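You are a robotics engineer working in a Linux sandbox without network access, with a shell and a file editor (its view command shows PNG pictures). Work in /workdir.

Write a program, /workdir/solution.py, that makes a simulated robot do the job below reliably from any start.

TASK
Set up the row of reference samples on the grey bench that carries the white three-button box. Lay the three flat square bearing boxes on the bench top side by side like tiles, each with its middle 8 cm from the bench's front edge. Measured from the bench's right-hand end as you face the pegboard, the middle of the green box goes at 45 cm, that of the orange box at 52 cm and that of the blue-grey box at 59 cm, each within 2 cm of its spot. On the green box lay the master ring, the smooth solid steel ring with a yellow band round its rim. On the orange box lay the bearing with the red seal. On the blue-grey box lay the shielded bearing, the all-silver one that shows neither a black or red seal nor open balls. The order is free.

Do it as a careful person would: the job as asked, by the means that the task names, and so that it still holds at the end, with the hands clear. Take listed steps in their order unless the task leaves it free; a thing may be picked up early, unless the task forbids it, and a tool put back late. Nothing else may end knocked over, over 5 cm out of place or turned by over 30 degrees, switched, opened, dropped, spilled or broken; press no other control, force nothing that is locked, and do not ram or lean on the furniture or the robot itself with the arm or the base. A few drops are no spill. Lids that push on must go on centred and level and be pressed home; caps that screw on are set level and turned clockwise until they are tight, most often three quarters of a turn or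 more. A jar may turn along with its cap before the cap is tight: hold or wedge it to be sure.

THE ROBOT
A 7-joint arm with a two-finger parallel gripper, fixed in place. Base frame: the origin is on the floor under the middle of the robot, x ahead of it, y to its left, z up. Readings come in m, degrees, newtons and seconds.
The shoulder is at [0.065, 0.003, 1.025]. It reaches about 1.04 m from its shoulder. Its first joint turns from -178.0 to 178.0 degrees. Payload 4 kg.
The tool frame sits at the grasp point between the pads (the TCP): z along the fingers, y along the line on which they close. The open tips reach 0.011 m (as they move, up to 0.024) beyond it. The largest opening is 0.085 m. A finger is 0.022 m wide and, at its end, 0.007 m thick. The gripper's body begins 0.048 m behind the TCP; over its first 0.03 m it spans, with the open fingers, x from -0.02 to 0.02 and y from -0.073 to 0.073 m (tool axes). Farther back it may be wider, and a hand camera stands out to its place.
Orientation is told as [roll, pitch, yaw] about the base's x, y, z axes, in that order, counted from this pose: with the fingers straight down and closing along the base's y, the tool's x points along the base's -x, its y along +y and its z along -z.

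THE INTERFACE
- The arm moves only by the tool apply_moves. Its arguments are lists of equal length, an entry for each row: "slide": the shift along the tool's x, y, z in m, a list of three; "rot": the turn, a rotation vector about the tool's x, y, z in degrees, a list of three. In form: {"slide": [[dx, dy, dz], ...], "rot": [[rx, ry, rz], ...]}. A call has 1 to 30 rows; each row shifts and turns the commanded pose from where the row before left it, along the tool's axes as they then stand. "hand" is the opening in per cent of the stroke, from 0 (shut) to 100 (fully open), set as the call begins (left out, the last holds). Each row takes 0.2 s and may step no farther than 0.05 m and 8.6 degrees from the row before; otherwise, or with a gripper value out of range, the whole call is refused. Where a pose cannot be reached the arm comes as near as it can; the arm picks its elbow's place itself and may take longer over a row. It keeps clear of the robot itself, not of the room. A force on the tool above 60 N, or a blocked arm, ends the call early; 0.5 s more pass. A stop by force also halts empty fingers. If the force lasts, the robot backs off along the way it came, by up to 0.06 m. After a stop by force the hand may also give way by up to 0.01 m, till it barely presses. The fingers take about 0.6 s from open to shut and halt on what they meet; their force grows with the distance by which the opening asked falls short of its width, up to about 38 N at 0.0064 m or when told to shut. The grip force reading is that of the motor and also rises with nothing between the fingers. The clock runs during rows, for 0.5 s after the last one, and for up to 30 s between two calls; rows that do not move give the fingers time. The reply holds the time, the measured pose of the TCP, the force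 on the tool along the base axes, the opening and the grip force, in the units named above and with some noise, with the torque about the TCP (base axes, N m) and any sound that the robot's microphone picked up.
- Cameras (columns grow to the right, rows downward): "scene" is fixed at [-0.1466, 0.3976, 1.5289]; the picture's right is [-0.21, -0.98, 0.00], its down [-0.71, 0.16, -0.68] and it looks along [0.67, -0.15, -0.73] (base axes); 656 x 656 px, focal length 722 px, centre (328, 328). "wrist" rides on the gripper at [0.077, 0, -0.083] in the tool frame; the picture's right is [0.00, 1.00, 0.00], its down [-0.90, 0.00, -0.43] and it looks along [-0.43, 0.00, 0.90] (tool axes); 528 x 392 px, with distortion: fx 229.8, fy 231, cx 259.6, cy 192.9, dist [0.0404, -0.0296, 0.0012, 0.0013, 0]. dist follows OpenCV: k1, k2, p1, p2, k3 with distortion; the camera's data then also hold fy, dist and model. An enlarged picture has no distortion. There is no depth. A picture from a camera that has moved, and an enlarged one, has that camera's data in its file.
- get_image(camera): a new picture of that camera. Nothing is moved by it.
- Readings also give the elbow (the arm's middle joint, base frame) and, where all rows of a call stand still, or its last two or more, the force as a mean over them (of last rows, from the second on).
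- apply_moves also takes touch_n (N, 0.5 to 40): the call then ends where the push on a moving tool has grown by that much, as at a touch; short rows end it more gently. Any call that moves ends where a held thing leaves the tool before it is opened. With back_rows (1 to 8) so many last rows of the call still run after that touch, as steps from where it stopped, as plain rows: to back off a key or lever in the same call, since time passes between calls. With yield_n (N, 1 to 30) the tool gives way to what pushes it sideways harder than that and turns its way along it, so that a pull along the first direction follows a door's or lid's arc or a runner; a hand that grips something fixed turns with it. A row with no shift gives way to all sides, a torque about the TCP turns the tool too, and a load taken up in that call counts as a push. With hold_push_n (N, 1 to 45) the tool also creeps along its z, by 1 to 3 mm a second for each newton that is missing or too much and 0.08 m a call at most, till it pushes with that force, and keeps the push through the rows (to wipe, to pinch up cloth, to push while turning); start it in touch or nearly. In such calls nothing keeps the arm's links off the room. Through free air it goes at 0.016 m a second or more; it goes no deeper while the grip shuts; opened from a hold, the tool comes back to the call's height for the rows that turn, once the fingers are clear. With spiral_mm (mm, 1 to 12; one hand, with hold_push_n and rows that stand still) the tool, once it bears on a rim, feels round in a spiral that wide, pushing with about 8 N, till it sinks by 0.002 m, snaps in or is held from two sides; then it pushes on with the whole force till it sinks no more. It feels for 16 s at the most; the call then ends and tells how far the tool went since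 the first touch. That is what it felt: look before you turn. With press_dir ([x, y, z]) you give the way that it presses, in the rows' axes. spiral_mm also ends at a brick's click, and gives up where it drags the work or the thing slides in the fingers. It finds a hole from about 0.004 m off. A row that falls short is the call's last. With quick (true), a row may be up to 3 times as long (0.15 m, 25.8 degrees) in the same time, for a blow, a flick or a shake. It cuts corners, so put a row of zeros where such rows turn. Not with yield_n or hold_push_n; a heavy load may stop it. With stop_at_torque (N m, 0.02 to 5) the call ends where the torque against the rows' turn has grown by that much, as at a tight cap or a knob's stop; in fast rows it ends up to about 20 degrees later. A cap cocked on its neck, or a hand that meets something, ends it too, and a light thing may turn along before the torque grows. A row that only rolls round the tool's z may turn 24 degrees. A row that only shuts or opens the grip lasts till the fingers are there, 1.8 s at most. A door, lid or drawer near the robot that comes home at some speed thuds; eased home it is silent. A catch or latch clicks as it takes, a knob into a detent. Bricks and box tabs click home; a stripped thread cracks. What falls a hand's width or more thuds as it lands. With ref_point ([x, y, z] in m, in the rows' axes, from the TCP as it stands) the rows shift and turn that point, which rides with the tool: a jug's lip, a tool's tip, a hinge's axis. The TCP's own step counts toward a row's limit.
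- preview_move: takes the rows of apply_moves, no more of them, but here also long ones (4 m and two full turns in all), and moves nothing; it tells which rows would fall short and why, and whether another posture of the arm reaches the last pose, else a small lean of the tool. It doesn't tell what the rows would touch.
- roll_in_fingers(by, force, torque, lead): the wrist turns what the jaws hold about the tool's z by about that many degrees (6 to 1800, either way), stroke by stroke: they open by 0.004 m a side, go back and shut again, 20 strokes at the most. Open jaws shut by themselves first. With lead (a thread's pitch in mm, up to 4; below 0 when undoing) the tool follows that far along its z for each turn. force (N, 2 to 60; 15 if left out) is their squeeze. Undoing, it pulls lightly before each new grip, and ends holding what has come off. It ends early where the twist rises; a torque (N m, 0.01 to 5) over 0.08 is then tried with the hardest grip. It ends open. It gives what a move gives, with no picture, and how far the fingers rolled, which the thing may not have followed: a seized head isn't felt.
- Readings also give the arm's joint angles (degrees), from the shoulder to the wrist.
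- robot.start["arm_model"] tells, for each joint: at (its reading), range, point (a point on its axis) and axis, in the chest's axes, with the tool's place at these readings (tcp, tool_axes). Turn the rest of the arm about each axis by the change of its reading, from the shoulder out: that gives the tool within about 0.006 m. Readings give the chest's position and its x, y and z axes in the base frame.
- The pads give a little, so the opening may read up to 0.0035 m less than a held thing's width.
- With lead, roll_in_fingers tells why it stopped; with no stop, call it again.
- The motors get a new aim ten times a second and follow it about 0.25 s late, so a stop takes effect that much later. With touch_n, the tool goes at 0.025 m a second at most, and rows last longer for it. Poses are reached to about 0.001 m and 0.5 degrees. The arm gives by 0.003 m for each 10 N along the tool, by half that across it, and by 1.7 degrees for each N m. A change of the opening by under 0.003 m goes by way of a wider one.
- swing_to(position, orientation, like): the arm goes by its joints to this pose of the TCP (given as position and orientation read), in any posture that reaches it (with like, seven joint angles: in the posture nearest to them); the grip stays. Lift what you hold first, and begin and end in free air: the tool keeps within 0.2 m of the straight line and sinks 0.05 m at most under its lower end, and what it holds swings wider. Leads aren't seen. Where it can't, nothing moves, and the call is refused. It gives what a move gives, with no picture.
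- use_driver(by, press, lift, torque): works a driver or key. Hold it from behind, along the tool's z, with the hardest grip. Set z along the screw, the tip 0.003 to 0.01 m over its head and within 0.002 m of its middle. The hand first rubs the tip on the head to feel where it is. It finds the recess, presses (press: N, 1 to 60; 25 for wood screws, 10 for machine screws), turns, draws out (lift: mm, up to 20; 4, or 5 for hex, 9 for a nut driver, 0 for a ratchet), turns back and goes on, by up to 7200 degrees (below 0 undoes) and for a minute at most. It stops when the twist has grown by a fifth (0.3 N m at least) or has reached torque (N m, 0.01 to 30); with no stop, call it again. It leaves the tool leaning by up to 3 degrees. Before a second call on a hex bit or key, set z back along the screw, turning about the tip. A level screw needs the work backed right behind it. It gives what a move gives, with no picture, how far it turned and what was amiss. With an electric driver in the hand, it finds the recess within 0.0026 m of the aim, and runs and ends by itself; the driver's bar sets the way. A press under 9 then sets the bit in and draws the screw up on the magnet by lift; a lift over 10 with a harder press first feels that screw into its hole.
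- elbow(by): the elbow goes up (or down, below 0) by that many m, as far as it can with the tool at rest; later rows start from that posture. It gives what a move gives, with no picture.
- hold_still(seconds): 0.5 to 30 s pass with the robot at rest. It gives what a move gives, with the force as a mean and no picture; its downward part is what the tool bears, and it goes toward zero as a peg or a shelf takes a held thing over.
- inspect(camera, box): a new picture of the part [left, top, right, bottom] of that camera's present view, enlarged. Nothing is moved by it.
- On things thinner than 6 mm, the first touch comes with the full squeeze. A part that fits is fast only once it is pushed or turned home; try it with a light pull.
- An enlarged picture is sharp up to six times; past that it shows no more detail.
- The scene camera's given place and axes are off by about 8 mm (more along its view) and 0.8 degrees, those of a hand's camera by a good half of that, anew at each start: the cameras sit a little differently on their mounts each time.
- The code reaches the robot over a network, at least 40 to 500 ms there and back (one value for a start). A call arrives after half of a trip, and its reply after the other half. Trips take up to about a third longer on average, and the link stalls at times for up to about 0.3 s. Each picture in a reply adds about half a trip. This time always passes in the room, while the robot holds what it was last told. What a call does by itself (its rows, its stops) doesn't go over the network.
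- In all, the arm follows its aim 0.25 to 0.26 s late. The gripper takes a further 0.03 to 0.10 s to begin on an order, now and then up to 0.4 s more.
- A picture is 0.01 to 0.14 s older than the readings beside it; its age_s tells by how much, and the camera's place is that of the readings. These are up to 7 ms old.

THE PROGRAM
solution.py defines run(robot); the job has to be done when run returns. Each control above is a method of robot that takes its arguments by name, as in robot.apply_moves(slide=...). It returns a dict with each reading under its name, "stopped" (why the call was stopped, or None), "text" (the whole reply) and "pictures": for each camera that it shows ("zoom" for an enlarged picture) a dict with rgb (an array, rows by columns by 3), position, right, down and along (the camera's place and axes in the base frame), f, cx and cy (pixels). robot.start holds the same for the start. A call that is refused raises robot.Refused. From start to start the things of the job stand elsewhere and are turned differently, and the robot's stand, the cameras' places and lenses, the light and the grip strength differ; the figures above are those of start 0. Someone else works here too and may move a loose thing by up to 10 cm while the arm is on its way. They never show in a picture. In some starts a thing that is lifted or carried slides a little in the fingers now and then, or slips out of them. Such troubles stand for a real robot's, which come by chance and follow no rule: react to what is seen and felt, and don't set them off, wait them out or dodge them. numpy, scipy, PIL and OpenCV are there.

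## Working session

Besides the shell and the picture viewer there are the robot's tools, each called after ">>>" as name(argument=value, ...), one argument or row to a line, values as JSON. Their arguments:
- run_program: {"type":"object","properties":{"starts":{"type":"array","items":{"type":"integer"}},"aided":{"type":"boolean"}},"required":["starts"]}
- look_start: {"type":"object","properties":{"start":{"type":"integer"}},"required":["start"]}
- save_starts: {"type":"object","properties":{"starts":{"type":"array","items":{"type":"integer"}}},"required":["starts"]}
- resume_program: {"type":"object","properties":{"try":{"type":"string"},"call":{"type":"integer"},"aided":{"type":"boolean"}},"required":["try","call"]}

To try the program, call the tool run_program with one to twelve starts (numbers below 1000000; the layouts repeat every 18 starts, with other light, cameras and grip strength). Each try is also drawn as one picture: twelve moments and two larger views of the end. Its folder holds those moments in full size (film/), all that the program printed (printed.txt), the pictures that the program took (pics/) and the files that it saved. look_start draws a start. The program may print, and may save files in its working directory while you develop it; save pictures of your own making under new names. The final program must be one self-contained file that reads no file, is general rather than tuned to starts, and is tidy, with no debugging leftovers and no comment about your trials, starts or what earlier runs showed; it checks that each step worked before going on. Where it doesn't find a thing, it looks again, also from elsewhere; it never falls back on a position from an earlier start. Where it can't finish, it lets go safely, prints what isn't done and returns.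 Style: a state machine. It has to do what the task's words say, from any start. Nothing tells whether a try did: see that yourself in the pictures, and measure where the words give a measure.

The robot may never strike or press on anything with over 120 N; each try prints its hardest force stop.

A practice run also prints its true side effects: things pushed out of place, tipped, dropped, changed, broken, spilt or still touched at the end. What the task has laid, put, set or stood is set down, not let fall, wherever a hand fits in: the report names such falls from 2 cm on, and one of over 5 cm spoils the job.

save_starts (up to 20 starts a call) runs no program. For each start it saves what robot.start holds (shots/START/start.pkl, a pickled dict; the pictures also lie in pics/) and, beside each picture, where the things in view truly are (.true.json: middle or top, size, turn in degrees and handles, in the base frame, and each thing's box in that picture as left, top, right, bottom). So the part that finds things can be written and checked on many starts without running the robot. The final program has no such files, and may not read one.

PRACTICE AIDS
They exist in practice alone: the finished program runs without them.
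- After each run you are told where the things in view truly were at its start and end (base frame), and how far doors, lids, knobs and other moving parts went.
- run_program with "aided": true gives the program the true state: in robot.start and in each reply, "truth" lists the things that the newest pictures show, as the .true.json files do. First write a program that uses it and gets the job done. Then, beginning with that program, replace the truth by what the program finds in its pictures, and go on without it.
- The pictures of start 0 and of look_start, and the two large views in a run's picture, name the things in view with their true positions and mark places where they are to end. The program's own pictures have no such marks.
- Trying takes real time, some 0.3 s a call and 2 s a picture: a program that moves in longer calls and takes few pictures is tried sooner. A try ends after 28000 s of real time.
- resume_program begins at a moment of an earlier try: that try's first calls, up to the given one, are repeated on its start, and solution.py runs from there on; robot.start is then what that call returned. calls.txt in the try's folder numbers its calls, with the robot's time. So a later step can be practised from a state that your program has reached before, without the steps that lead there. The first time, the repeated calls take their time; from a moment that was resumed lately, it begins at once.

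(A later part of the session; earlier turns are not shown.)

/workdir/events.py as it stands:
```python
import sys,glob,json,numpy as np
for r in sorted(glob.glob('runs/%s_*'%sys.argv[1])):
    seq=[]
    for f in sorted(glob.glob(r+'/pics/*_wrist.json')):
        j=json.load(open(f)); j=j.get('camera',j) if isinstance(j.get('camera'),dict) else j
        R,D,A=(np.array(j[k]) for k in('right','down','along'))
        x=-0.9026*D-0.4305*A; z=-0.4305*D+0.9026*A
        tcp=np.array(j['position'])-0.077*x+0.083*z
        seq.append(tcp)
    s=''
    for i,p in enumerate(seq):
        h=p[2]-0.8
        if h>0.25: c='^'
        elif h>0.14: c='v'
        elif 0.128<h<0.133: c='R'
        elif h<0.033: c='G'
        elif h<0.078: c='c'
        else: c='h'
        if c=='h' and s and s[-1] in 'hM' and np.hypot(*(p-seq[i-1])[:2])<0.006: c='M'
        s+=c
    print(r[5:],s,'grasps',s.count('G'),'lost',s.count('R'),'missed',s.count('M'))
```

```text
truly, at the end (base frame, m): bearing box middle [0.508, 0.175, 0.811], turned -45.0 degrees; width bench top top [0.518, 0.599, 0.8], turned -45.0 degrees; bearing box middle [0.457, 0.227, 0.811], turned -45.0 degrees; bearing box middle [0.407, 0.275, 0.81], turned -45.0 degrees; width master ring middle [0.507, 0.175, 0.83], turned 117.0 degrees; red sealed bearing middle [0.457, 0.227, 0.83], turned -68.0 degrees; shielded bearing middle [0.406, 0.273, 0.829], turned -93.0 degrees; inner ring middle [0.457, 0.227, 0.83], turned to 0.0 degrees (shut 0.0, open 360.0); inner ring middle [0.406, 0.273, 0.829], turned to 0.0 degrees (shut 0.0, open 360.0); open bearing middle [0.592, 0.398, 0.808], turned -171.0 degrees; inner ring middle [0.592, 0.398, 0.808], turned to -0.0 degrees (shut 0.0, open 360.0); m-six by twenty-two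 cap screw middle [0.679, 0.291, 0.805], turned -25.0 degrees; black sealed bearing middle [0.532, 0.458, 0.808], turned 9.0 degrees; inner ring middle [0.532, 0.458, 0.808], turned to -0.0 degrees (shut 0.0, open 360.0); width gauge start button middle [0.741, 0.267, 0.858], slid to -0.0 (shut 0.0, open 0.004); locating mandrel middle [0.613, 0.497, 0.817], turned -45.0 degrees
truly, parts that move: inner ring turns from 0 (shut) to 360 (open) degrees: -0 at the start, -0 to -0 on the way, -0 at the end; inner ring turns from 0 (shut) to 360 (open) degrees: -0 at the start, -0 to -0 on the way, -0 at the end; inner ring turns from 0 (shut) to 360 (open) degrees: -0 at the start, -0 to -0 on the way, 0 at the end; inner ring turns from 0 (shut) to 360 (open) degrees: -0 at the start, -0 to -0 on the way, -0 at the end; width gauge start button slides from 0 (shut) to 4 (open) mm: -0 at the start, -0 to -0 on the way, -0 at the end; width gauge zero button slides from 0 (shut) to 4 (open) mm: -0 at the start, -0 to -0 on the way, -0 at the end; width gauge stop button slides from 0 (shut) to 4 (open) mm: -0 at the start, -0 to -0 on the way, -0 at the end; inner ring turns from 0 (shut) to 360 (open) degrees: -0 at the start, -0 to -0 on the way, -0 at the end
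The row of samples is set up.

start 2016: the program ran to its end; ended at 353 s after 189 calls; force stops 0; side effects: none; picture: runs/023_start2016/film.png
truly, at the start (base frame, m): bearing box middle [0.269, 0.495, 0.811], turned -45.0 degrees; width bench top top [0.447, 0.599, 0.8], turned -45.0 degrees; bearing box middle [0.389, 0.389, 0.811], turned -45.0 degrees; bearing box middle [0.502, 0.276, 0.81], turned -45.0 degrees; width master ring middle [0.396, 0.523, 0.808], turned 72.0 degrees; red sealed bearing middle [0.583, 0.156, 0.808], turned -17.0 degrees; shielded bearing middle [0.601, 0.382, 0.808], turned -19.0 degrees; inner ring middle [0.583, 0.156, 0.808], turned to -0.0 degrees (shut 0.0, open 360.0); width bench upper right drawer key middle [0.56, -0.063, 0.713], turned to -0.0 degrees (shut 0.0, open 90.0); width gauge start button middle [0.67, 0.268, 0.858], slid to -0.0 (shut 0.0, open 0.004); m-six by twenty-two cap screw middle [0.604, 0.296, 0.805], turned -25.0 degrees; width bench upper right drawer middle [0.642, 0.027, 0.652], slid to 0.0 (shut 0.0, open 0.3); air fitting middle [0.815, 0.105, 0.808], turned -12.0 degrees; width gauge zero button middle [0.713, 0.31, 0.858], slid to -0.0 (shut 0.0, open 0.004)
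truly, at the end (base frame, m): bearing box middle [0.437, 0.174, 0.811], turned -46.0 degrees; width bench top top [0.447, 0.599, 0.8], turned -45.0 degrees; bearing box middle [0.386, 0.226, 0.811], turned -45.0 degrees; bearing box middle [0.337, 0.275, 0.81], turned -45.0 degrees; width master ring middle [0.438, 0.173, 0.83], turned 117.0 degrees; red sealed bearing middle [0.386, 0.226, 0.83], turned -17.0 degrees; shielded bearing middle [0.337, 0.274, 0.829], turned -19.0 degrees; inner ring middle [0.386, 0.226, 0.83], turned to 0.1 degrees (shut 0.0, open 360.0); inner ring middle [0.337, 0.274, 0.829], turned to 0.0 degrees (shut 0.0, open 360.0); open bearing middle [0.516, 0.403, 0.808], turned -171.0 degrees; inner ring middle [0.516, 0.403, 0.808], turned to -0.0 degrees (shut 0.0, open 360.0); m-six by twenty-two cap screw middle [0.604, 0.296, 0.805], turned -25.0 degrees; inner ring middle [0.456, 0.463, 0.808], turned to -0.0 degrees (shut 0.0, open 360.0); black sealed bearing middle [0.456, 0.463, 0.808], turned 9.0 degrees; width gauge start button middle [0.67, 0.268, 0.858], slid to -0.0 (shut 0.0, open 0.004); locating mandrel middle [0.537, 0.502, 0.817], turned -45.0 degrees
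truly, parts that move: inner ring turns from 0 (shut) to 360 (open) degrees: -0 at the start, -0 to -0 on the way, -0 at the end; width bench upper right drawer key turns from 0 (shut) to 90 (open) degrees: -0 at the start, -0 to -0 on the way, -0 at the end; width gauge start button slides from 0 (shut) to 4 (open) mm: -0 at the start, -0 to -0 on the way, -0 at the end; width bench upper right drawer slides from 0 (shut) to 300 (open) mm: 0 at the start, 0 to 0 on the way, 0 at the end; width gauge zero button slides from 0 (shut) to 4 (open) mm: -0 at the start, -0 to -0 on the way, -0 at the end; inner ring turns from 0 (shut) to 360 (open) degrees: -0 at the start, -0 to -0 on the way, -0 at the end; inner ring turns from 0 (shut) to 360 (open) degrees: -0 at the start, -0 to -0 on the way, -0 at the end; inner ring turns from 0 (shut) to 360 (open) degrees: -0 at the start, -0 to -0 on the way, -0 at the end
The row of samples is set up.

start 2017: the program ran to its end; ended at 349 s after 167 calls; force stops 0; side effects: none; picture: runs/023_start2017/film.png
truly, at the start (base frame, m): bearing box middle [0.254, 0.58, 0.811], turned -45.0 degrees; width bench top top [0.482, 0.635, 0.8], turned -45.0 degrees; bearing box middle [0.375, 0.474, 0.811], turned -45.0 degrees; bearing box middle [0.488, 0.361, 0.81], turned -45.0 degrees; width master ring middle [0.382, 0.608, 0.808], turned 72.0 degrees; red sealed bearing middle [0.591, 0.212, 0.808], turned 90.0 degrees; shielded bearing middle [0.587, 0.467, 0.808], turned -19.0 degrees; inner ring middle [0.591, 0.212, 0.808], turned to -0.0 degrees (shut 0.0, open 360.0); width bench upper right drawer key middle [0.595, -0.028, 0.713], turned to -0.0 degrees (shut 0.0, open 90.0);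 width gauge start button middle [0.706, 0.303, 0.858], slid to -0.0 (shut 0.0, open 0.004)
truly, at the end (base frame, m): bearing box middle [0.472, 0.213, 0.811], turned -44.0 degrees; width bench top top [0.482, 0.635, 0.8], turned -45.0 degrees; bearing box middle [0.421, 0.265, 0.811], turned -44.0 degrees; bearing box middle [0.371, 0.311, 0.81], turned -45.0 degrees; width master ring middle [0.472, 0.212, 0.83], turned 117.0 degrees; red sealed bearing middle [0.421, 0.264, 0.83], turned 90.0 degrees; shielded bearing middle [0.371, 0.311, 0.829], turned -94.0 degrees; inner ring middle [0.421, 0.264, 0.83], turned to -0.0 degrees (shut 0.0, open 360.0); inner ring middle [0.371, 0.311, 0.829], turned to 0.0 degrees (shut 0.0, open 360.0); m-six by twenty-two cap screw middle [0.589, 0.381, 0.805], turned -25.0 degrees; inner ring middle [0.502, 0.488, 0.808], turned to -0.0 degrees (shut 0.0, open 360.0); open bearing middle [0.502, 0.488, 0.808], turned -171.0 degrees; width gauge start button middle [0.706, 0.303, 0.858], slid to -0.0 (shut 0.0, open 0.004); inner ring middle [0.442, 0.548, 0.808], turned to -0.0 degrees (shut 0.0, open 360.0); black sealed bearing middle [0.442, 0.548, 0.808], turned 9.0 degrees; m-six by twenty-two cap screw middle [0.667, 0.44, 0.805], turned 35.0 degrees
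truly, parts that move: inner ring turns from 0 (shut) to 360 (open) degrees: -0 at the start, -0 to -0 on the way, -0 at the end; width bench upper right drawer key turns from 0 (shut) to 90 (open) degrees: -0 at the start, -0 to -0 on the way, -0 at the end; width gauge start button slides from 0 (shut) to 4 (open) mm: -0 at the start, -0 to -0 on the way, -0 at the end; inner ring turns from 0 (shut) to 360 (open) degrees: -0 at the start, -0 to -0 on the way, -0 at the end; inner ring turns from 0 (shut) to 360 (open) degrees: -0 at the start, -0 to -0 on the way, -0 at the end; inner ring turns from 0 (shut) to 360 (open) degrees: -0 at the start, -0 to -0 on the way, -0 at the end; inner ring turns from 0 (shut) to 360 (open) degrees: -0 at the start, -0 to -0 on the way, -0 at the end; width gauge zero button slides from 0 (shut) to 4 (open) mm: -0 at the start, -0 to -0 on the way, -0 at the end
The row of samples is set up.

start 2018: the program ran to its end; ended at 378 s after 187 calls; force stops 0; side effects: none; picture: runs/023_start2018/film.png
truly, at the start (base frame, m): bearing box middle [0.217, 0.617, 0.811], turned -45.0 degrees; width bench top top [0.447, 0.67, 0.8], turned -45.0 degrees; bearing box middle [0.337, 0.511, 0.811], turned -45.0 degrees; bearing box middle [0.45, 0.398, 0.81], turned -45.0 degrees; width master ring middle [0.327, 0.639, 0.808], turned -59.0 degrees; red sealed bearing middle [0.549, 0.257, 0.808], turned -45.0 degrees; shielded bearing middle [0.549, 0.504, 0.808], turned -19.0 degrees; black sealed bearing middle [0.404, 0.586, 0.808], turned 9.0 degrees; inner ring middle [0.404, 0.586, 0.808], turned to -0.0 degrees (shut 0.0, open 360.0); open bearing middle [0.464, 0.526, 0.808], turned -171.0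 degrees; inner ring middle [0.464, 0.526, 0.808], turned to -0.0 degrees (shut 0.0, open 360.0); probe holder middle [0.351, 0.731, 0.82], turned -20.0 degrees
truly, at the end (base frame, m): bearing box middle [0.435, 0.246, 0.811], turned -45.0 degrees; width bench top top [0.447, 0.67, 0.8], turned -45.0 degrees; bearing box middle [0.384, 0.296, 0.811], turned -46.0 degrees; bearing box middle [0.335, 0.345, 0.81], turned -45.0 degrees; width master ring middle [0.433, 0.247, 0.83], turned -57.0 degrees; red sealed bearing middle [0.385, 0.296, 0.83], turned -76.0 degrees; shielded bearing middle [0.336, 0.344, 0.829], turned -94.0 degrees; inner ring middle [0.385, 0.296, 0.83], turned to -0.2 degrees (shut 0.0, open 360.0); inner ring middle [0.336, 0.344, 0.829], turned to 0.0 degrees (shut 0.0, open 360.0); m-six by twenty-two cap screw middle [0.552, 0.418, 0.805], turned -25.0 degrees; open bearing middle [0.464, 0.526, 0.808], turned -171.0 degrees; inner ring middle [0.464, 0.526, 0.808], turned to -0.0 degrees (shut 0.0, open 360.0); width gauge start button middle [0.67, 0.338, 0.858], slid to -0.0 (shut 0.0, open 0.004); black sealed bearing middle [0.404, 0.586, 0.808], turned 9.0 degrees; inner ring middle [0.404, 0.586, 0.808], turned to -0.0 degrees (shut 0.0, open 360.0); m-six by twenty-two cap screw middle [0.629, 0.478, 0.805], turned 35.0 degrees
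truly, parts that move: inner ring turns from 0 (shut) to 360 (open) degrees: -0 at the start, -0 to -0 on the way, -0 at the end; inner ring turns from 0 (shut) to 360 (open) degrees: -0 at the start, -0 to -0 on the way, -0 at the end; inner ring turns from 0 (shut) to 360 (open) degrees: -0 at the start, -0 to -0 on the way, 0 at the end; inner ring turns from 0 (shut) to 360 (open) degrees: -0 at the start, -0 to -0 on the way, -0 at the end; width gauge start button slides from 0 (shut) to 4 (open) mm: -0 at the start, -0 to -0 on the way, -0 at the end; width gauge zero button slides from 0 (shut) to 4 (open) mm: -0 at the start, -0 to -0 on the way, -0 at the end; width gauge stop button slides from 0 (shut) to 4 (open) mm: -0 at the start, -0 to -0 on the way, -0 at the end; inner ring turns from 0 (shut) to 360 (open) degrees: -0 at the start, -0 to -0 on the way, -0 at the end
The row of samples is set up.

start 2019: the program ran to its end; ended at 350 s after 177 calls; force stops 0; side effects: none; picture: runs/023_start2019/film.png
truly, at the start (base frame, m): bearing box middle [0.31, 0.524, 0.811], turned -45.0 degrees; width bench top top [0.482, 0.635, 0.8], turned -45.0 degrees; bearing box middle [0.43, 0.418, 0.811], turned -45.0 degrees; bearing box middle [0.544, 0.305, 0.81], turned -45.0 degrees; width master ring middle [0.437, 0.552, 0.808], turned 72.0 degrees; red sealed bearing middle [0.602, 0.217, 0.808], turned 45.0 degrees; shielded bearing middle [0.643, 0.411, 0.808], turned -19.0 degrees; black sealed bearing middle [0.498, 0.492, 0.808], turned 9.0 degrees; inner ring middle [0.498, 0.492, 0.808], turned to -0.0 degrees (shut 0.0, open 360.0); inner ring middle [0.558, 0.432, 0.808], turned to -0.0 degrees (shut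 0.0, open 360.0); open bearing middle [0.558, 0.432, 0.808], turned -171.0 degrees; inner ring middle [0.602, 0.217, 0.808], turned to -0.0 degrees (shut 0.0, open 360.0); m-six by twenty-two cap screw middle [0.645, 0.325, 0.805], turned -25.0 degrees; inner ring middle [0.643, 0.411, 0.808], turned to -0.0 degrees (shut 0.0, open 360.0); width gauge start button middle [0.706, 0.303, 0.858], slid to -0.0 (shut 0.0, open 0.004); locating mandrel middle [0.579, 0.531, 0.817], turned -45.0 degrees
truly, at the end (base frame, m): bearing box middle [0.475, 0.209, 0.811], turned -46.0 degrees; width bench top top [0.482, 0.635, 0.8], turned -45.0 degrees; bearing box middle [0.422, 0.26, 0.811], turned -45.0 degrees; bearing box middle [0.372, 0.31, 0.81], turned -46.0 degrees; width master ring middle [0.474, 0.209, 0.83], turned 116.0 degrees; red sealed bearing middle [0.422, 0.258, 0.83], turned 96.0 degrees; shielded bearing middle [0.37, 0.309, 0.829], turned -33.0 degrees; inner ring middle [0.422, 0.258, 0.83], turned to -2.2 degrees (shut 0.0, open 360.0); inner ring middle [0.37, 0.309, 0.829], turned to 0.0 degrees (shut 0.0, open 360.0); inner ring middle [0.558, 0.432, 0.808], turned to -0.0 degrees (shut 0.0, open 360.0); open bearing middle [0.558, 0.432, 0.808], turned -171.0 degrees; m-six by twenty-two cap screw middle [0.645, 0.325, 0.805], turned -25.0 degrees; black sealed bearing middle [0.498, 0.492, 0.808], turned 9.0 degrees; inner ring middle [0.498, 0.492, 0.808], turned to -0.0 degrees (shut 0.0, open 360.0); width gauge start button middle [0.706, 0.303, 0.858], slid to -0.0 (shut 0.0, open 0.004); locating mandrel middle [0.579, 0.531, 0.817], turned -45.0 degrees
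truly, parts that move: inner ring turns from 0 (shut) to 360 (open) degrees: -0 at the start, -0 to -0 on the way, -0 at the end; inner ring turns from 0 (shut) to 360 (open) degrees: -0 at the start, -0 to -0 on the way, -0 at the end; inner ring turns from 0 (shut) to 360 (open) degrees: -0 at the start, -0 to -0 on the way, 0 at the end; inner ring turns from 0 (shut) to 360 (open) degrees: -0 at the start, -0 to -0 on the way, -0 at the end; width gauge start button slides from 0 (shut) to 4 (open) mm: -0 at the start, -0 to -0 on the way, -0 at the end; width gauge zero button slides from 0 (shut) to 4 (open) mm: -0 at the start, -0 to -0 on the way, -0 at the end; inner ring turns from 0 (shut) to 360 (open) degrees: -0 at the start, -0 to -0 on the way, -0 at the end; inner ring turns from 0 (shut) to 360 (open) degrees: 0 at the start, 0 to 0 on the way, 0 at the end
The row of samples is set up.

start 2020: the program ran to its end; ended at 351 s after 157 calls; force stops 0; side effects: none; picture: runs/023_start2020/film.png
truly, at the start (base frame, m): bearing box middle [0.283, 0.551, 0.811], turned -45.0 degrees; width bench top top [0.518, 0.599, 0.8], turned -45.0 degrees; bearing box middle [0.404, 0.445, 0.811], turned -45.0 degrees; bearing box middle [0.517, 0.332, 0.81], turned -45.0 degrees; width master ring middle [0.411, 0.579, 0.808], turned 72.0 degrees; red sealed bearing middle [0.593, 0.209, 0.808], turned -116.0 degrees; shielded bearing middle [0.616, 0.438, 0.808], turned -19.0 degrees; inner ring middle [0.593, 0.209, 0.808], turned to -0.0 degrees (shut 0.0, open 360.0); m-six by twenty-two cap screw middle [0.618, 0.352, 0.805], turned -25.0 degrees; width gauge start button middle [0.741, 0.268, 0.858], slid to -0.0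 (shut 0.0, open 0.004); inner ring middle [0.531, 0.459, 0.808], turned to -0.0 degrees (shut 0.0, open 360.0); open bearing middle [0.531, 0.459, 0.808], turned -171.0 degrees; inner ring middle [0.616, 0.438, 0.808], turned to -0.0 degrees (shut 0.0, open 360.0); inner ring middle [0.471, 0.519, 0.808], turned to -0.0 degrees (shut 0.0, open 360.0); black sealed bearing middle [0.471, 0.519, 0.808], turned 9.0 degrees; width gauge zero button middle [0.783, 0.31, 0.858], slid to -0.0 (shut 0.0, open 0.004)
truly, at the end (base frame, m): bearing box middle [0.507, 0.175, 0.811], turned -45.0 degrees; bearing box middle [0.457, 0.227, 0.811], turned -45.0 degrees; bearing box middle [0.406, 0.276, 0.81], turned -46.0 degrees; width master ring middle [0.508, 0.174, 0.83], turned 117.0 degrees; red sealed bearing middle [0.457, 0.226, 0.83], turned -146.0 degrees; shielded bearing middle [0.406, 0.275, 0.829], turned -40.0 degrees; inner ring middle [0.457, 0.226, 0.83], turned to -0.1 degrees (shut 0.0, open 360.0); inner ring middle [0.406, 0.275, 0.829], turned to 2.2 degrees (shut 0.0, open 360.0); m-six by twenty-two cap screw middle [0.618, 0.352, 0.805], turned -25.0 degrees; inner ring middle [0.531, 0.459, 0.808], turned to -0.0 degrees (shut 0.0, open 360.0); open bearing middle [0.531, 0.459, 0.808], turned -171.0 degrees; width gauge start button middle [0.741, 0.268, 0.858], slid to -0.0 (shut 0.0, open 0.004); inner ring middle [0.471, 0.519, 0.808], turned to -0.0 degrees (shut 0.0, open 360.0); black sealed bearing middle [0.471, 0.519, 0.808], turned 9.0 degrees; m-six by twenty-two cap screw middle [0.696, 0.411, 0.805], turned 35.0 degrees; width gauge zero button middle [0.783, 0.31, 0.858], slid to -0.0 (shut 0.0, open 0.004)
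truly, parts that move: inner ring turns from 0 (shut) to 360 (open) degrees: -0 at the start, -0 to -0 on the way, -0 at the end; width gauge start button slides from 0 (shut) to 4 (open) mm: -0 at the start, -0 to -0 on the way, -0 at the end; inner ring turns from 0 (shut) to 360 (open) degrees: -0 at the start, -0 to -0 on the way, -0 at the end; inner ring turns from 0 (shut) to 360 (open) degrees: -0 at the start, -0 to -0 on the way, -0 at the end; inner ring turns from 0 (shut) to 360 (open) degrees: -0 at the start, -0 to -0 on the way, -0 at the end; width gauge zero button slides from 0 (shut) to 4 (open) mm: -0 at the start, -0 to -0 on the way, -0 at the end; inner ring turns from 0 (shut) to 360 (open) degrees: -0 at the start, -0 to -0 on the way, -0 at the end; width bench upper right drawer key turns from 0 (shut) to 90 (open) degrees: -0 at the start, -0 to -0 on the way, -0 at the end
The row of samples is set up.

start 2021: the program ran to its end; ended at 348 s after 165 calls; force stops 0; side effects: none; picture: runs/023_start2021/film.png
truly, at the start (base frame, m): bearing box middle [0.226, 0.537, 0.811], turned -45.0 degrees; width bench top top [0.447, 0.599, 0.8], turned -45.0 degrees; bearing box middle [0.346, 0.431, 0.811], turned -45.0 degrees; bearing box middle [0.46, 0.318, 0.81], turned -45.0 degrees; width master ring middle [0.354, 0.566, 0.808], turned 72.0 degrees; red sealed bearing middle [0.516, 0.243, 0.808], turned -150.0 degrees; shielded bearing middle [0.559, 0.424, 0.808], turned -19.0 degrees; inner ring middle [0.474, 0.445, 0.808], turned to -0.0 degrees (shut 0.0, open 360.0); open bearing middle [0.474, 0.445, 0.808], turned -171.0 degrees; black sealed bearing middle [0.414, 0.506, 0.808], turned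 9.0 degrees; inner ring middle [0.414, 0.506, 0.808], turned to -0.0 degrees (shut 0.0, open 360.0); inner ring middle [0.516, 0.243, 0.808], turned to -0.0 degrees (shut 0.0, open 360.0); m-six by twenty-two cap screw middle [0.561, 0.338, 0.805], turned -25.0 degrees; inner ring middle [0.559, 0.424, 0.808], turned to -0.0 degrees (shut 0.0, open 360.0); locating mandrel middle [0.495, 0.544, 0.817], turned -45.0 degrees; sensor bracket middle [0.442, 0.605, 0.821], turned 55.0 degrees
truly, at the end (base frame, m): bearing box middle [0.437, 0.174, 0.811], turned -45.0 degrees; width bench top top [0.447, 0.599, 0.8], turned -45.0 degrees; bearing box middle [0.386, 0.225, 0.811], turned -45.0 degrees; bearing box middle [0.335, 0.275, 0.81], turned -45.0 degrees; width master ring middle [0.435, 0.172, 0.83], turned 117.0 degrees; red sealed bearing middle [0.385, 0.224, 0.83], turned -153.0 degrees; shielded bearing middle [0.336, 0.274, 0.829], turned -19.0 degrees; inner ring middle [0.385, 0.224, 0.83], turned to -0.2 degrees (shut 0.0, open 360.0); inner ring middle [0.336, 0.274, 0.829], turned to -0.0 degrees (shut 0.0, open 360.0); m-six by twenty-two cap screw middle [0.561, 0.338, 0.805], turned -25.0 degrees; inner ring middle [0.474, 0.445, 0.808], turned to -0.0 degrees (shut 0.0, open 360.0); open bearing middle [0.474, 0.445, 0.808], turned -171.0 degrees; black sealed bearing middle [0.414, 0.506, 0.808], turned 9.0 degrees; inner ring middle [0.414, 0.506, 0.808], turned to -0.0 degrees (shut 0.0, open 360.0); m-six by twenty-two cap screw middle [0.639, 0.398, 0.805], turned 35.0 degrees; locating mandrel middle [0.495, 0.544, 0.817], turned -45.0 degrees
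truly, parts that move: inner ring turns from 0 (shut) to 360 (open) degrees: -0 at the start, -0 to -0 on the way, -0 at the end; inner ring turns from 0 (shut) to 360 (open) degrees: -0 at the start, -0 to -0 on the way, -0 at the end; inner ring turns from 0 (shut) to 360 (open) degrees: -0 at the start, -0 to -0 on the way, -0 at the end; inner ring turns from 0 (shut) to 360 (open) degrees: -0 at the start, -0 to -0 on the way, -0 at the end; inner ring turns from 0 (shut) to 360 (open) degrees: -0 at the start, -0 to -0 on the way, -0 at the end; width gauge start button slides from 0 (shut) to 4 (open) mm: -0 at the start, -0 to -0 on the way, -0 at the end; width gauge zero button slides from 0 (shut) to 4 (open) mm: -0 at the start, -0 to -0 on the way, -0 at the end; inner ring turns from 0 (shut) to 360 (open) degrees: -0 at the start, -0 to -0 on the way, -0 at the end
The row of samples is set up.

start 2022: the program ran to its end; ended at 337 s after 164 calls; force stops 0; side effects: none; picture: runs/023_start2022/film.png
truly, at the start (base frame, m): bearing box middle [0.176, 0.517, 0.811], turned -45.0 degrees; width bench top top [0.412, 0.564, 0.8], turned -45.0 degrees; bearing box middle [0.296, 0.411, 0.811], turned -45.0 degrees; bearing box middle [0.409, 0.298, 0.81], turned -45.0 degrees; width master ring middle [0.303, 0.545, 0.808], turned 72.0 degrees; red sealed bearing middle [0.496, 0.192, 0.808], turned -80.0 degrees; shielded bearing middle [0.508, 0.404, 0.808], turned -19.0 degrees; black sealed bearing middle [0.363, 0.485, 0.808], turned 9.0 degrees; inner ring middle [0.363, 0.485, 0.808], turned to -0.0 degrees (shut 0.0, open 360.0); inner ring middle [0.424, 0.425, 0.808], turned to -0.0 degrees (shut 0.0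, open 360.0); open bearing middle [0.424, 0.425, 0.808], turned -171.0 degrees; sensor bracket middle [0.392, 0.584, 0.821], turned 55.0 degrees; locating mandrel middle [0.445, 0.524, 0.817], turned -45.0 degrees; probe holder middle [0.31, 0.63, 0.82], turned -20.0 degrees; inner ring middle [0.508, 0.404, 0.808], turned to -0.0 degrees (shut 0.0, open 360.0); m-six by twenty-two cap screw middle [0.511, 0.318, 0.805], turned -25.0 degrees
truly, at the end (base frame, m): bearing box middle [0.401, 0.138, 0.811], turned -135.0 degrees; width bench top top [0.412, 0.564, 0.8], turned -45.0 degrees; bearing box middle [0.35, 0.191, 0.811], turned -45.0 degrees; bearing box middle [0.3, 0.24, 0.81], turned -45.0 degrees; width master ring middle [0.402, 0.138, 0.83], turned 117.0 degrees; red sealed bearing middle [0.35, 0.19, 0.83], turned -81.0 degrees; shielded bearing middle [0.301, 0.241, 0.829], turned -41.0 degrees; inner ring middle [0.35, 0.19, 0.83], turned to 0.0 degrees (shut 0.0, open 360.0); inner ring middle [0.301, 0.241, 0.829], turned to 2.2 degrees (shut 0.0, open 360.0); m-six by twenty-two cap screw middle [0.511, 0.318, 0.805], turned -25.0 degrees; inner ring middle [0.424, 0.425, 0.808], turned to -0.0 degrees (shut 0.0, open 360.0); open bearing middle [0.424, 0.425, 0.808], turned -171.0 degrees; black sealed bearing middle [0.363, 0.485, 0.808], turned 9.0 degrees; m-six by twenty-two cap screw middle [0.589, 0.377, 0.805], turned 35.0 degrees; locating mandrel middle [0.445, 0.524, 0.817], turned -45.0 degrees; toe clamp middle [0.515, 0.496, 0.818], turned 15.0 degrees
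truly, parts that move: inner ring turns from 0 (shut) to 360 (open) degrees: -0 at the start, -0 to -0 on the way, -0 at the end; inner ring turns from 0 (shut) to 360 (open) degrees: -0 at the start, -0 to -0 on the way, -0 at the end; inner ring turns from 0 (shut) to 360 (open) degrees: -0 at the start, -0 to -0 on the way, -0 at the end; inner ring turns from 0 (shut) to 360 (open) degrees: -0 at the start, -0 to -0 on the way, -0 at the end; inner ring turns from 0 (shut) to 360 (open) degrees: -0 at the start, -0 to -0 on the way, -0 at the end; width gauge start button slides from 0 (shut) to 4 (open) mm: -0 at the start, -0 to -0 on the way, -0 at the end; width gauge zero button slides from 0 (shut) to 4 (open) mm: -0 at the start, -0 to -0 on the way, -0 at the end; inner ring turns from 0 (shut) to 360 (open) degrees: 0 at the start, 0 to 0 on the way, 0 at the end
The row of samples is set up.

start 2025: the program ran to its end; ended at 376 s after 176 calls; force stops 0; side effects: none; picture: runs/023_start2025/film.png
truly, at the start (base frame, m): bearing box middle [0.216, 0.547, 0.811], turned -45.0 degrees; width bench top top [0.447, 0.599, 0.8], turned -45.0 degrees; bearing box middle [0.336, 0.441, 0.811], turned -45.0 degrees; bearing box middle [0.45, 0.328, 0.81], turned -45.0 degrees; width master ring middle [0.343, 0.576, 0.808], turned 72.0 degrees; red sealed bearing middle [0.557, 0.198, 0.808], turned 18.0 degrees; shielded bearing middle [0.549, 0.434, 0.808], turned -19.0 degrees; inner ring middle [0.557, 0.198, 0.808], turned to -0.0 degrees (shut 0.0, open 360.0); m-six by twenty-two cap screw middle [0.551, 0.348, 0.805], turned -25.0 degrees; width gauge start button middle [0.67, 0.268, 0.858], slid to -0.0 (shut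 0.0, open 0.004); inner ring middle [0.549, 0.434, 0.808], turned to -0.0 degrees (shut 0.0, open 360.0); open bearing middle [0.464, 0.456, 0.808], turned -171.0 degrees; inner ring middle [0.464, 0.456, 0.808], turned to -0.0 degrees (shut 0.0, open 360.0); width gauge zero button middle [0.713, 0.31, 0.858], slid to -0.0 (shut 0.0, open 0.004); m-six by twenty-two cap screw middle [0.629, 0.408, 0.805], turned 35.0 degrees; inner ring middle [0.404, 0.516, 0.808], turned to -0.0 degrees (shut 0.0, open 360.0)
truly, at the end (base frame, m): bearing box middle [0.437, 0.176, 0.811], turned -45.0 degrees; width bench top top [0.447, 0.599, 0.8], turned -45.0 degrees; bearing box middle [0.386, 0.226, 0.811], turned -45.0 degrees; bearing box middle [0.335, 0.274, 0.81], turned -45.0 degrees; width master ring middle [0.436, 0.175, 0.83], turned 117.0 degrees; red sealed bearing middle [0.385, 0.226, 0.83], turned -9.0 degrees; shielded bearing middle [0.336, 0.275, 0.829], turned -18.0 degrees; inner ring middle [0.385, 0.226, 0.83], turned to -0.1 degrees (shut 0.0, open 360.0); inner ring middle [0.336, 0.275, 0.829], turned to -0.0 degrees (shut 0.0, open 360.0); m-six by twenty-two cap screw middle [0.551, 0.348, 0.805], turned -25.0 degrees; open bearing middle [0.464, 0.456, 0.808], turned -171.0 degrees; inner ring middle [0.464, 0.456, 0.808], turned to -0.0 degrees (shut 0.0, open 360.0); width gauge start button middle [0.67, 0.268, 0.858], slid to -0.0 (shut 0.0, open 0.004); inner ring middle [0.404, 0.516, 0.808], turned to -0.0 degrees (shut 0.0, open 360.0); black sealed bearing middle [0.404, 0.516, 0.808], turned 9.0 degrees; m-six by twenty-two cap screw middle [0.629, 0.408, 0.805], turned 35.0 degrees
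truly, parts that move: inner ring turns from 0 (shut) to 360 (open) degrees: -0 at the start, -0 to -0 on the way, -0 at the end; width gauge start button slides from 0 (shut) to 4 (open) mm: -0 at the start, -0 to -0 on the way, -0 at the end; inner ring turns from 0 (shut) to 360 (open) degrees: -0 at the start, -0 to -0 on the way, -0 at the end; inner ring turns from 0 (shut) to 360 (open) degrees: -0 at the start, -0 to -0 on the way, -0 at the end; width gauge zero button slides from 0 (shut) to 4 (open) mm: -0 at the start, -0 to -0 on the way, -0 at the end; inner ring turns from 0 (shut) to 360 (open) degrees: -0 at the start, -0 to -0 on the way, -0 at the end; width gauge stop button slides from 0 (shut) to 4 (open) mm: -0 at the start, -0 to -0 on the way, -0 at the end; width bench upper right drawer key turns from 0 (shut) to 90 (open) degrees: -0 at the start, -0 to -0 on the way, -0 at the end
The row of samples is set up.
```

```bash
cd /workdir && python events.py 023 | awk '{print $1,$3,$4,$5,$6,$7,$8}'; python - <<'E'
import numpy as np,glob
from PIL import Image, ImageDraw
# bench top; boxes green, orange, blue-grey; rings master, red, shielded (true end positions, mm)
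T={2012:[483,635,474,211,423,262,374,312,472,213,422,263,371,313],2013:[482,635,471,210,421,262,370,312,471,209,421,260,371,309],
2014:[412,564,401,141,350,191,300,242,398,143,348,193,299,242],2015:[518,599,508,175,457,227,407,275,507,175,457,227,406,273],
2016:[447,599,437,174,386,226,337,275,438,173,386,226,337,274],2017:[482,635,472,213,421,265,371,311,472,212,421,264,371,311],
2018:[447,670,435,246,384,296,335,345,433,247,385,296,336,344],2019:[482,635,475,209,422,260,372,310,474,209,422,258,370,309],
2020:[518,599,507,175,457,227,406,276,508,174,457,226,406,275],2021:[447,599,437,174,386,225,335,275,435,172,385,224,336,274],
2022:[412,564,401,138,350,191,300,240,402,138,350,190,301,241],2025:[447,599,437,176,386,226,335,274,436,175,385,226,336,275]}
left=np.array([-1,1])/2**.5;eb=[];er=[]
for k,v in T.items():
    v=np.array(v,float).reshape(-1,2);o=v[0]+[385.5-447,226-599]
    eb.append(np.linalg.norm(v[1:4]-(o+np.outer([-70,0,70],left)),axis=1).max());er.append(np.linalg.norm(v[4:]-v[1:4],axis=1).max())
print('worst box mm',max(eb),'worst ring on box mm',max(er))
im=Image.new('RGB',(4*300,3*130))
for i,k in enumerate(T):
    f=sorted(glob.glob('runs/023_start%d/pics/*_wrist.png'%k))[-1]
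    t=Image.open(f).convert('RGB').crop((115,100,415,230));ImageDraw.Draw(t).text((3,3),str(k),fill=(255,0,0));im.paste(t,(i%4*300,i//4*130))
im.save('view/ends.png')
E
cmp solution.py runs/023_start2012/solution.py && echo same
```

```text
023_start2012 grasps 7 lost 1 missed 1
023_start2013 grasps 6 lost 0 missed 0
023_start2014 grasps 7 lost 1 missed 0
023_start2015 grasps 6 lost 0 missed 0
023_start2016 grasps 8 lost 2 missed 0
023_start2017 grasps 6 lost 0 missed 0
023_start2018 grasps 7 lost 1 missed 1
023_start2019 grasps 7 lost 1 missed 0
023_start2020 grasps 6 lost 0 missed 0
023_start2021 grasps 6 lost 0 missed 0
023_start2022 grasps 6 lost 0 missed 0
023_start2025 grasps 6 lost 0 missed 1
worst box mm 6.106794833827294 worst ring on box mm 3.605551275463989
same
```

View /workdir/view/ends.png

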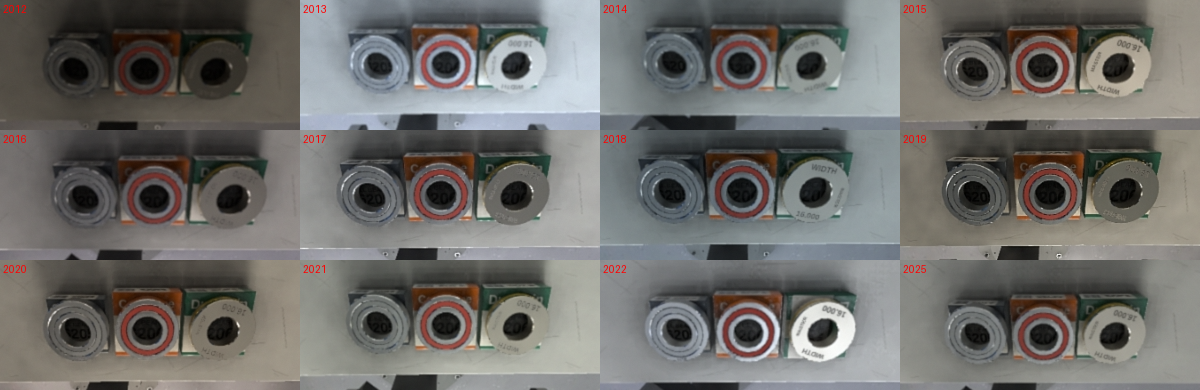

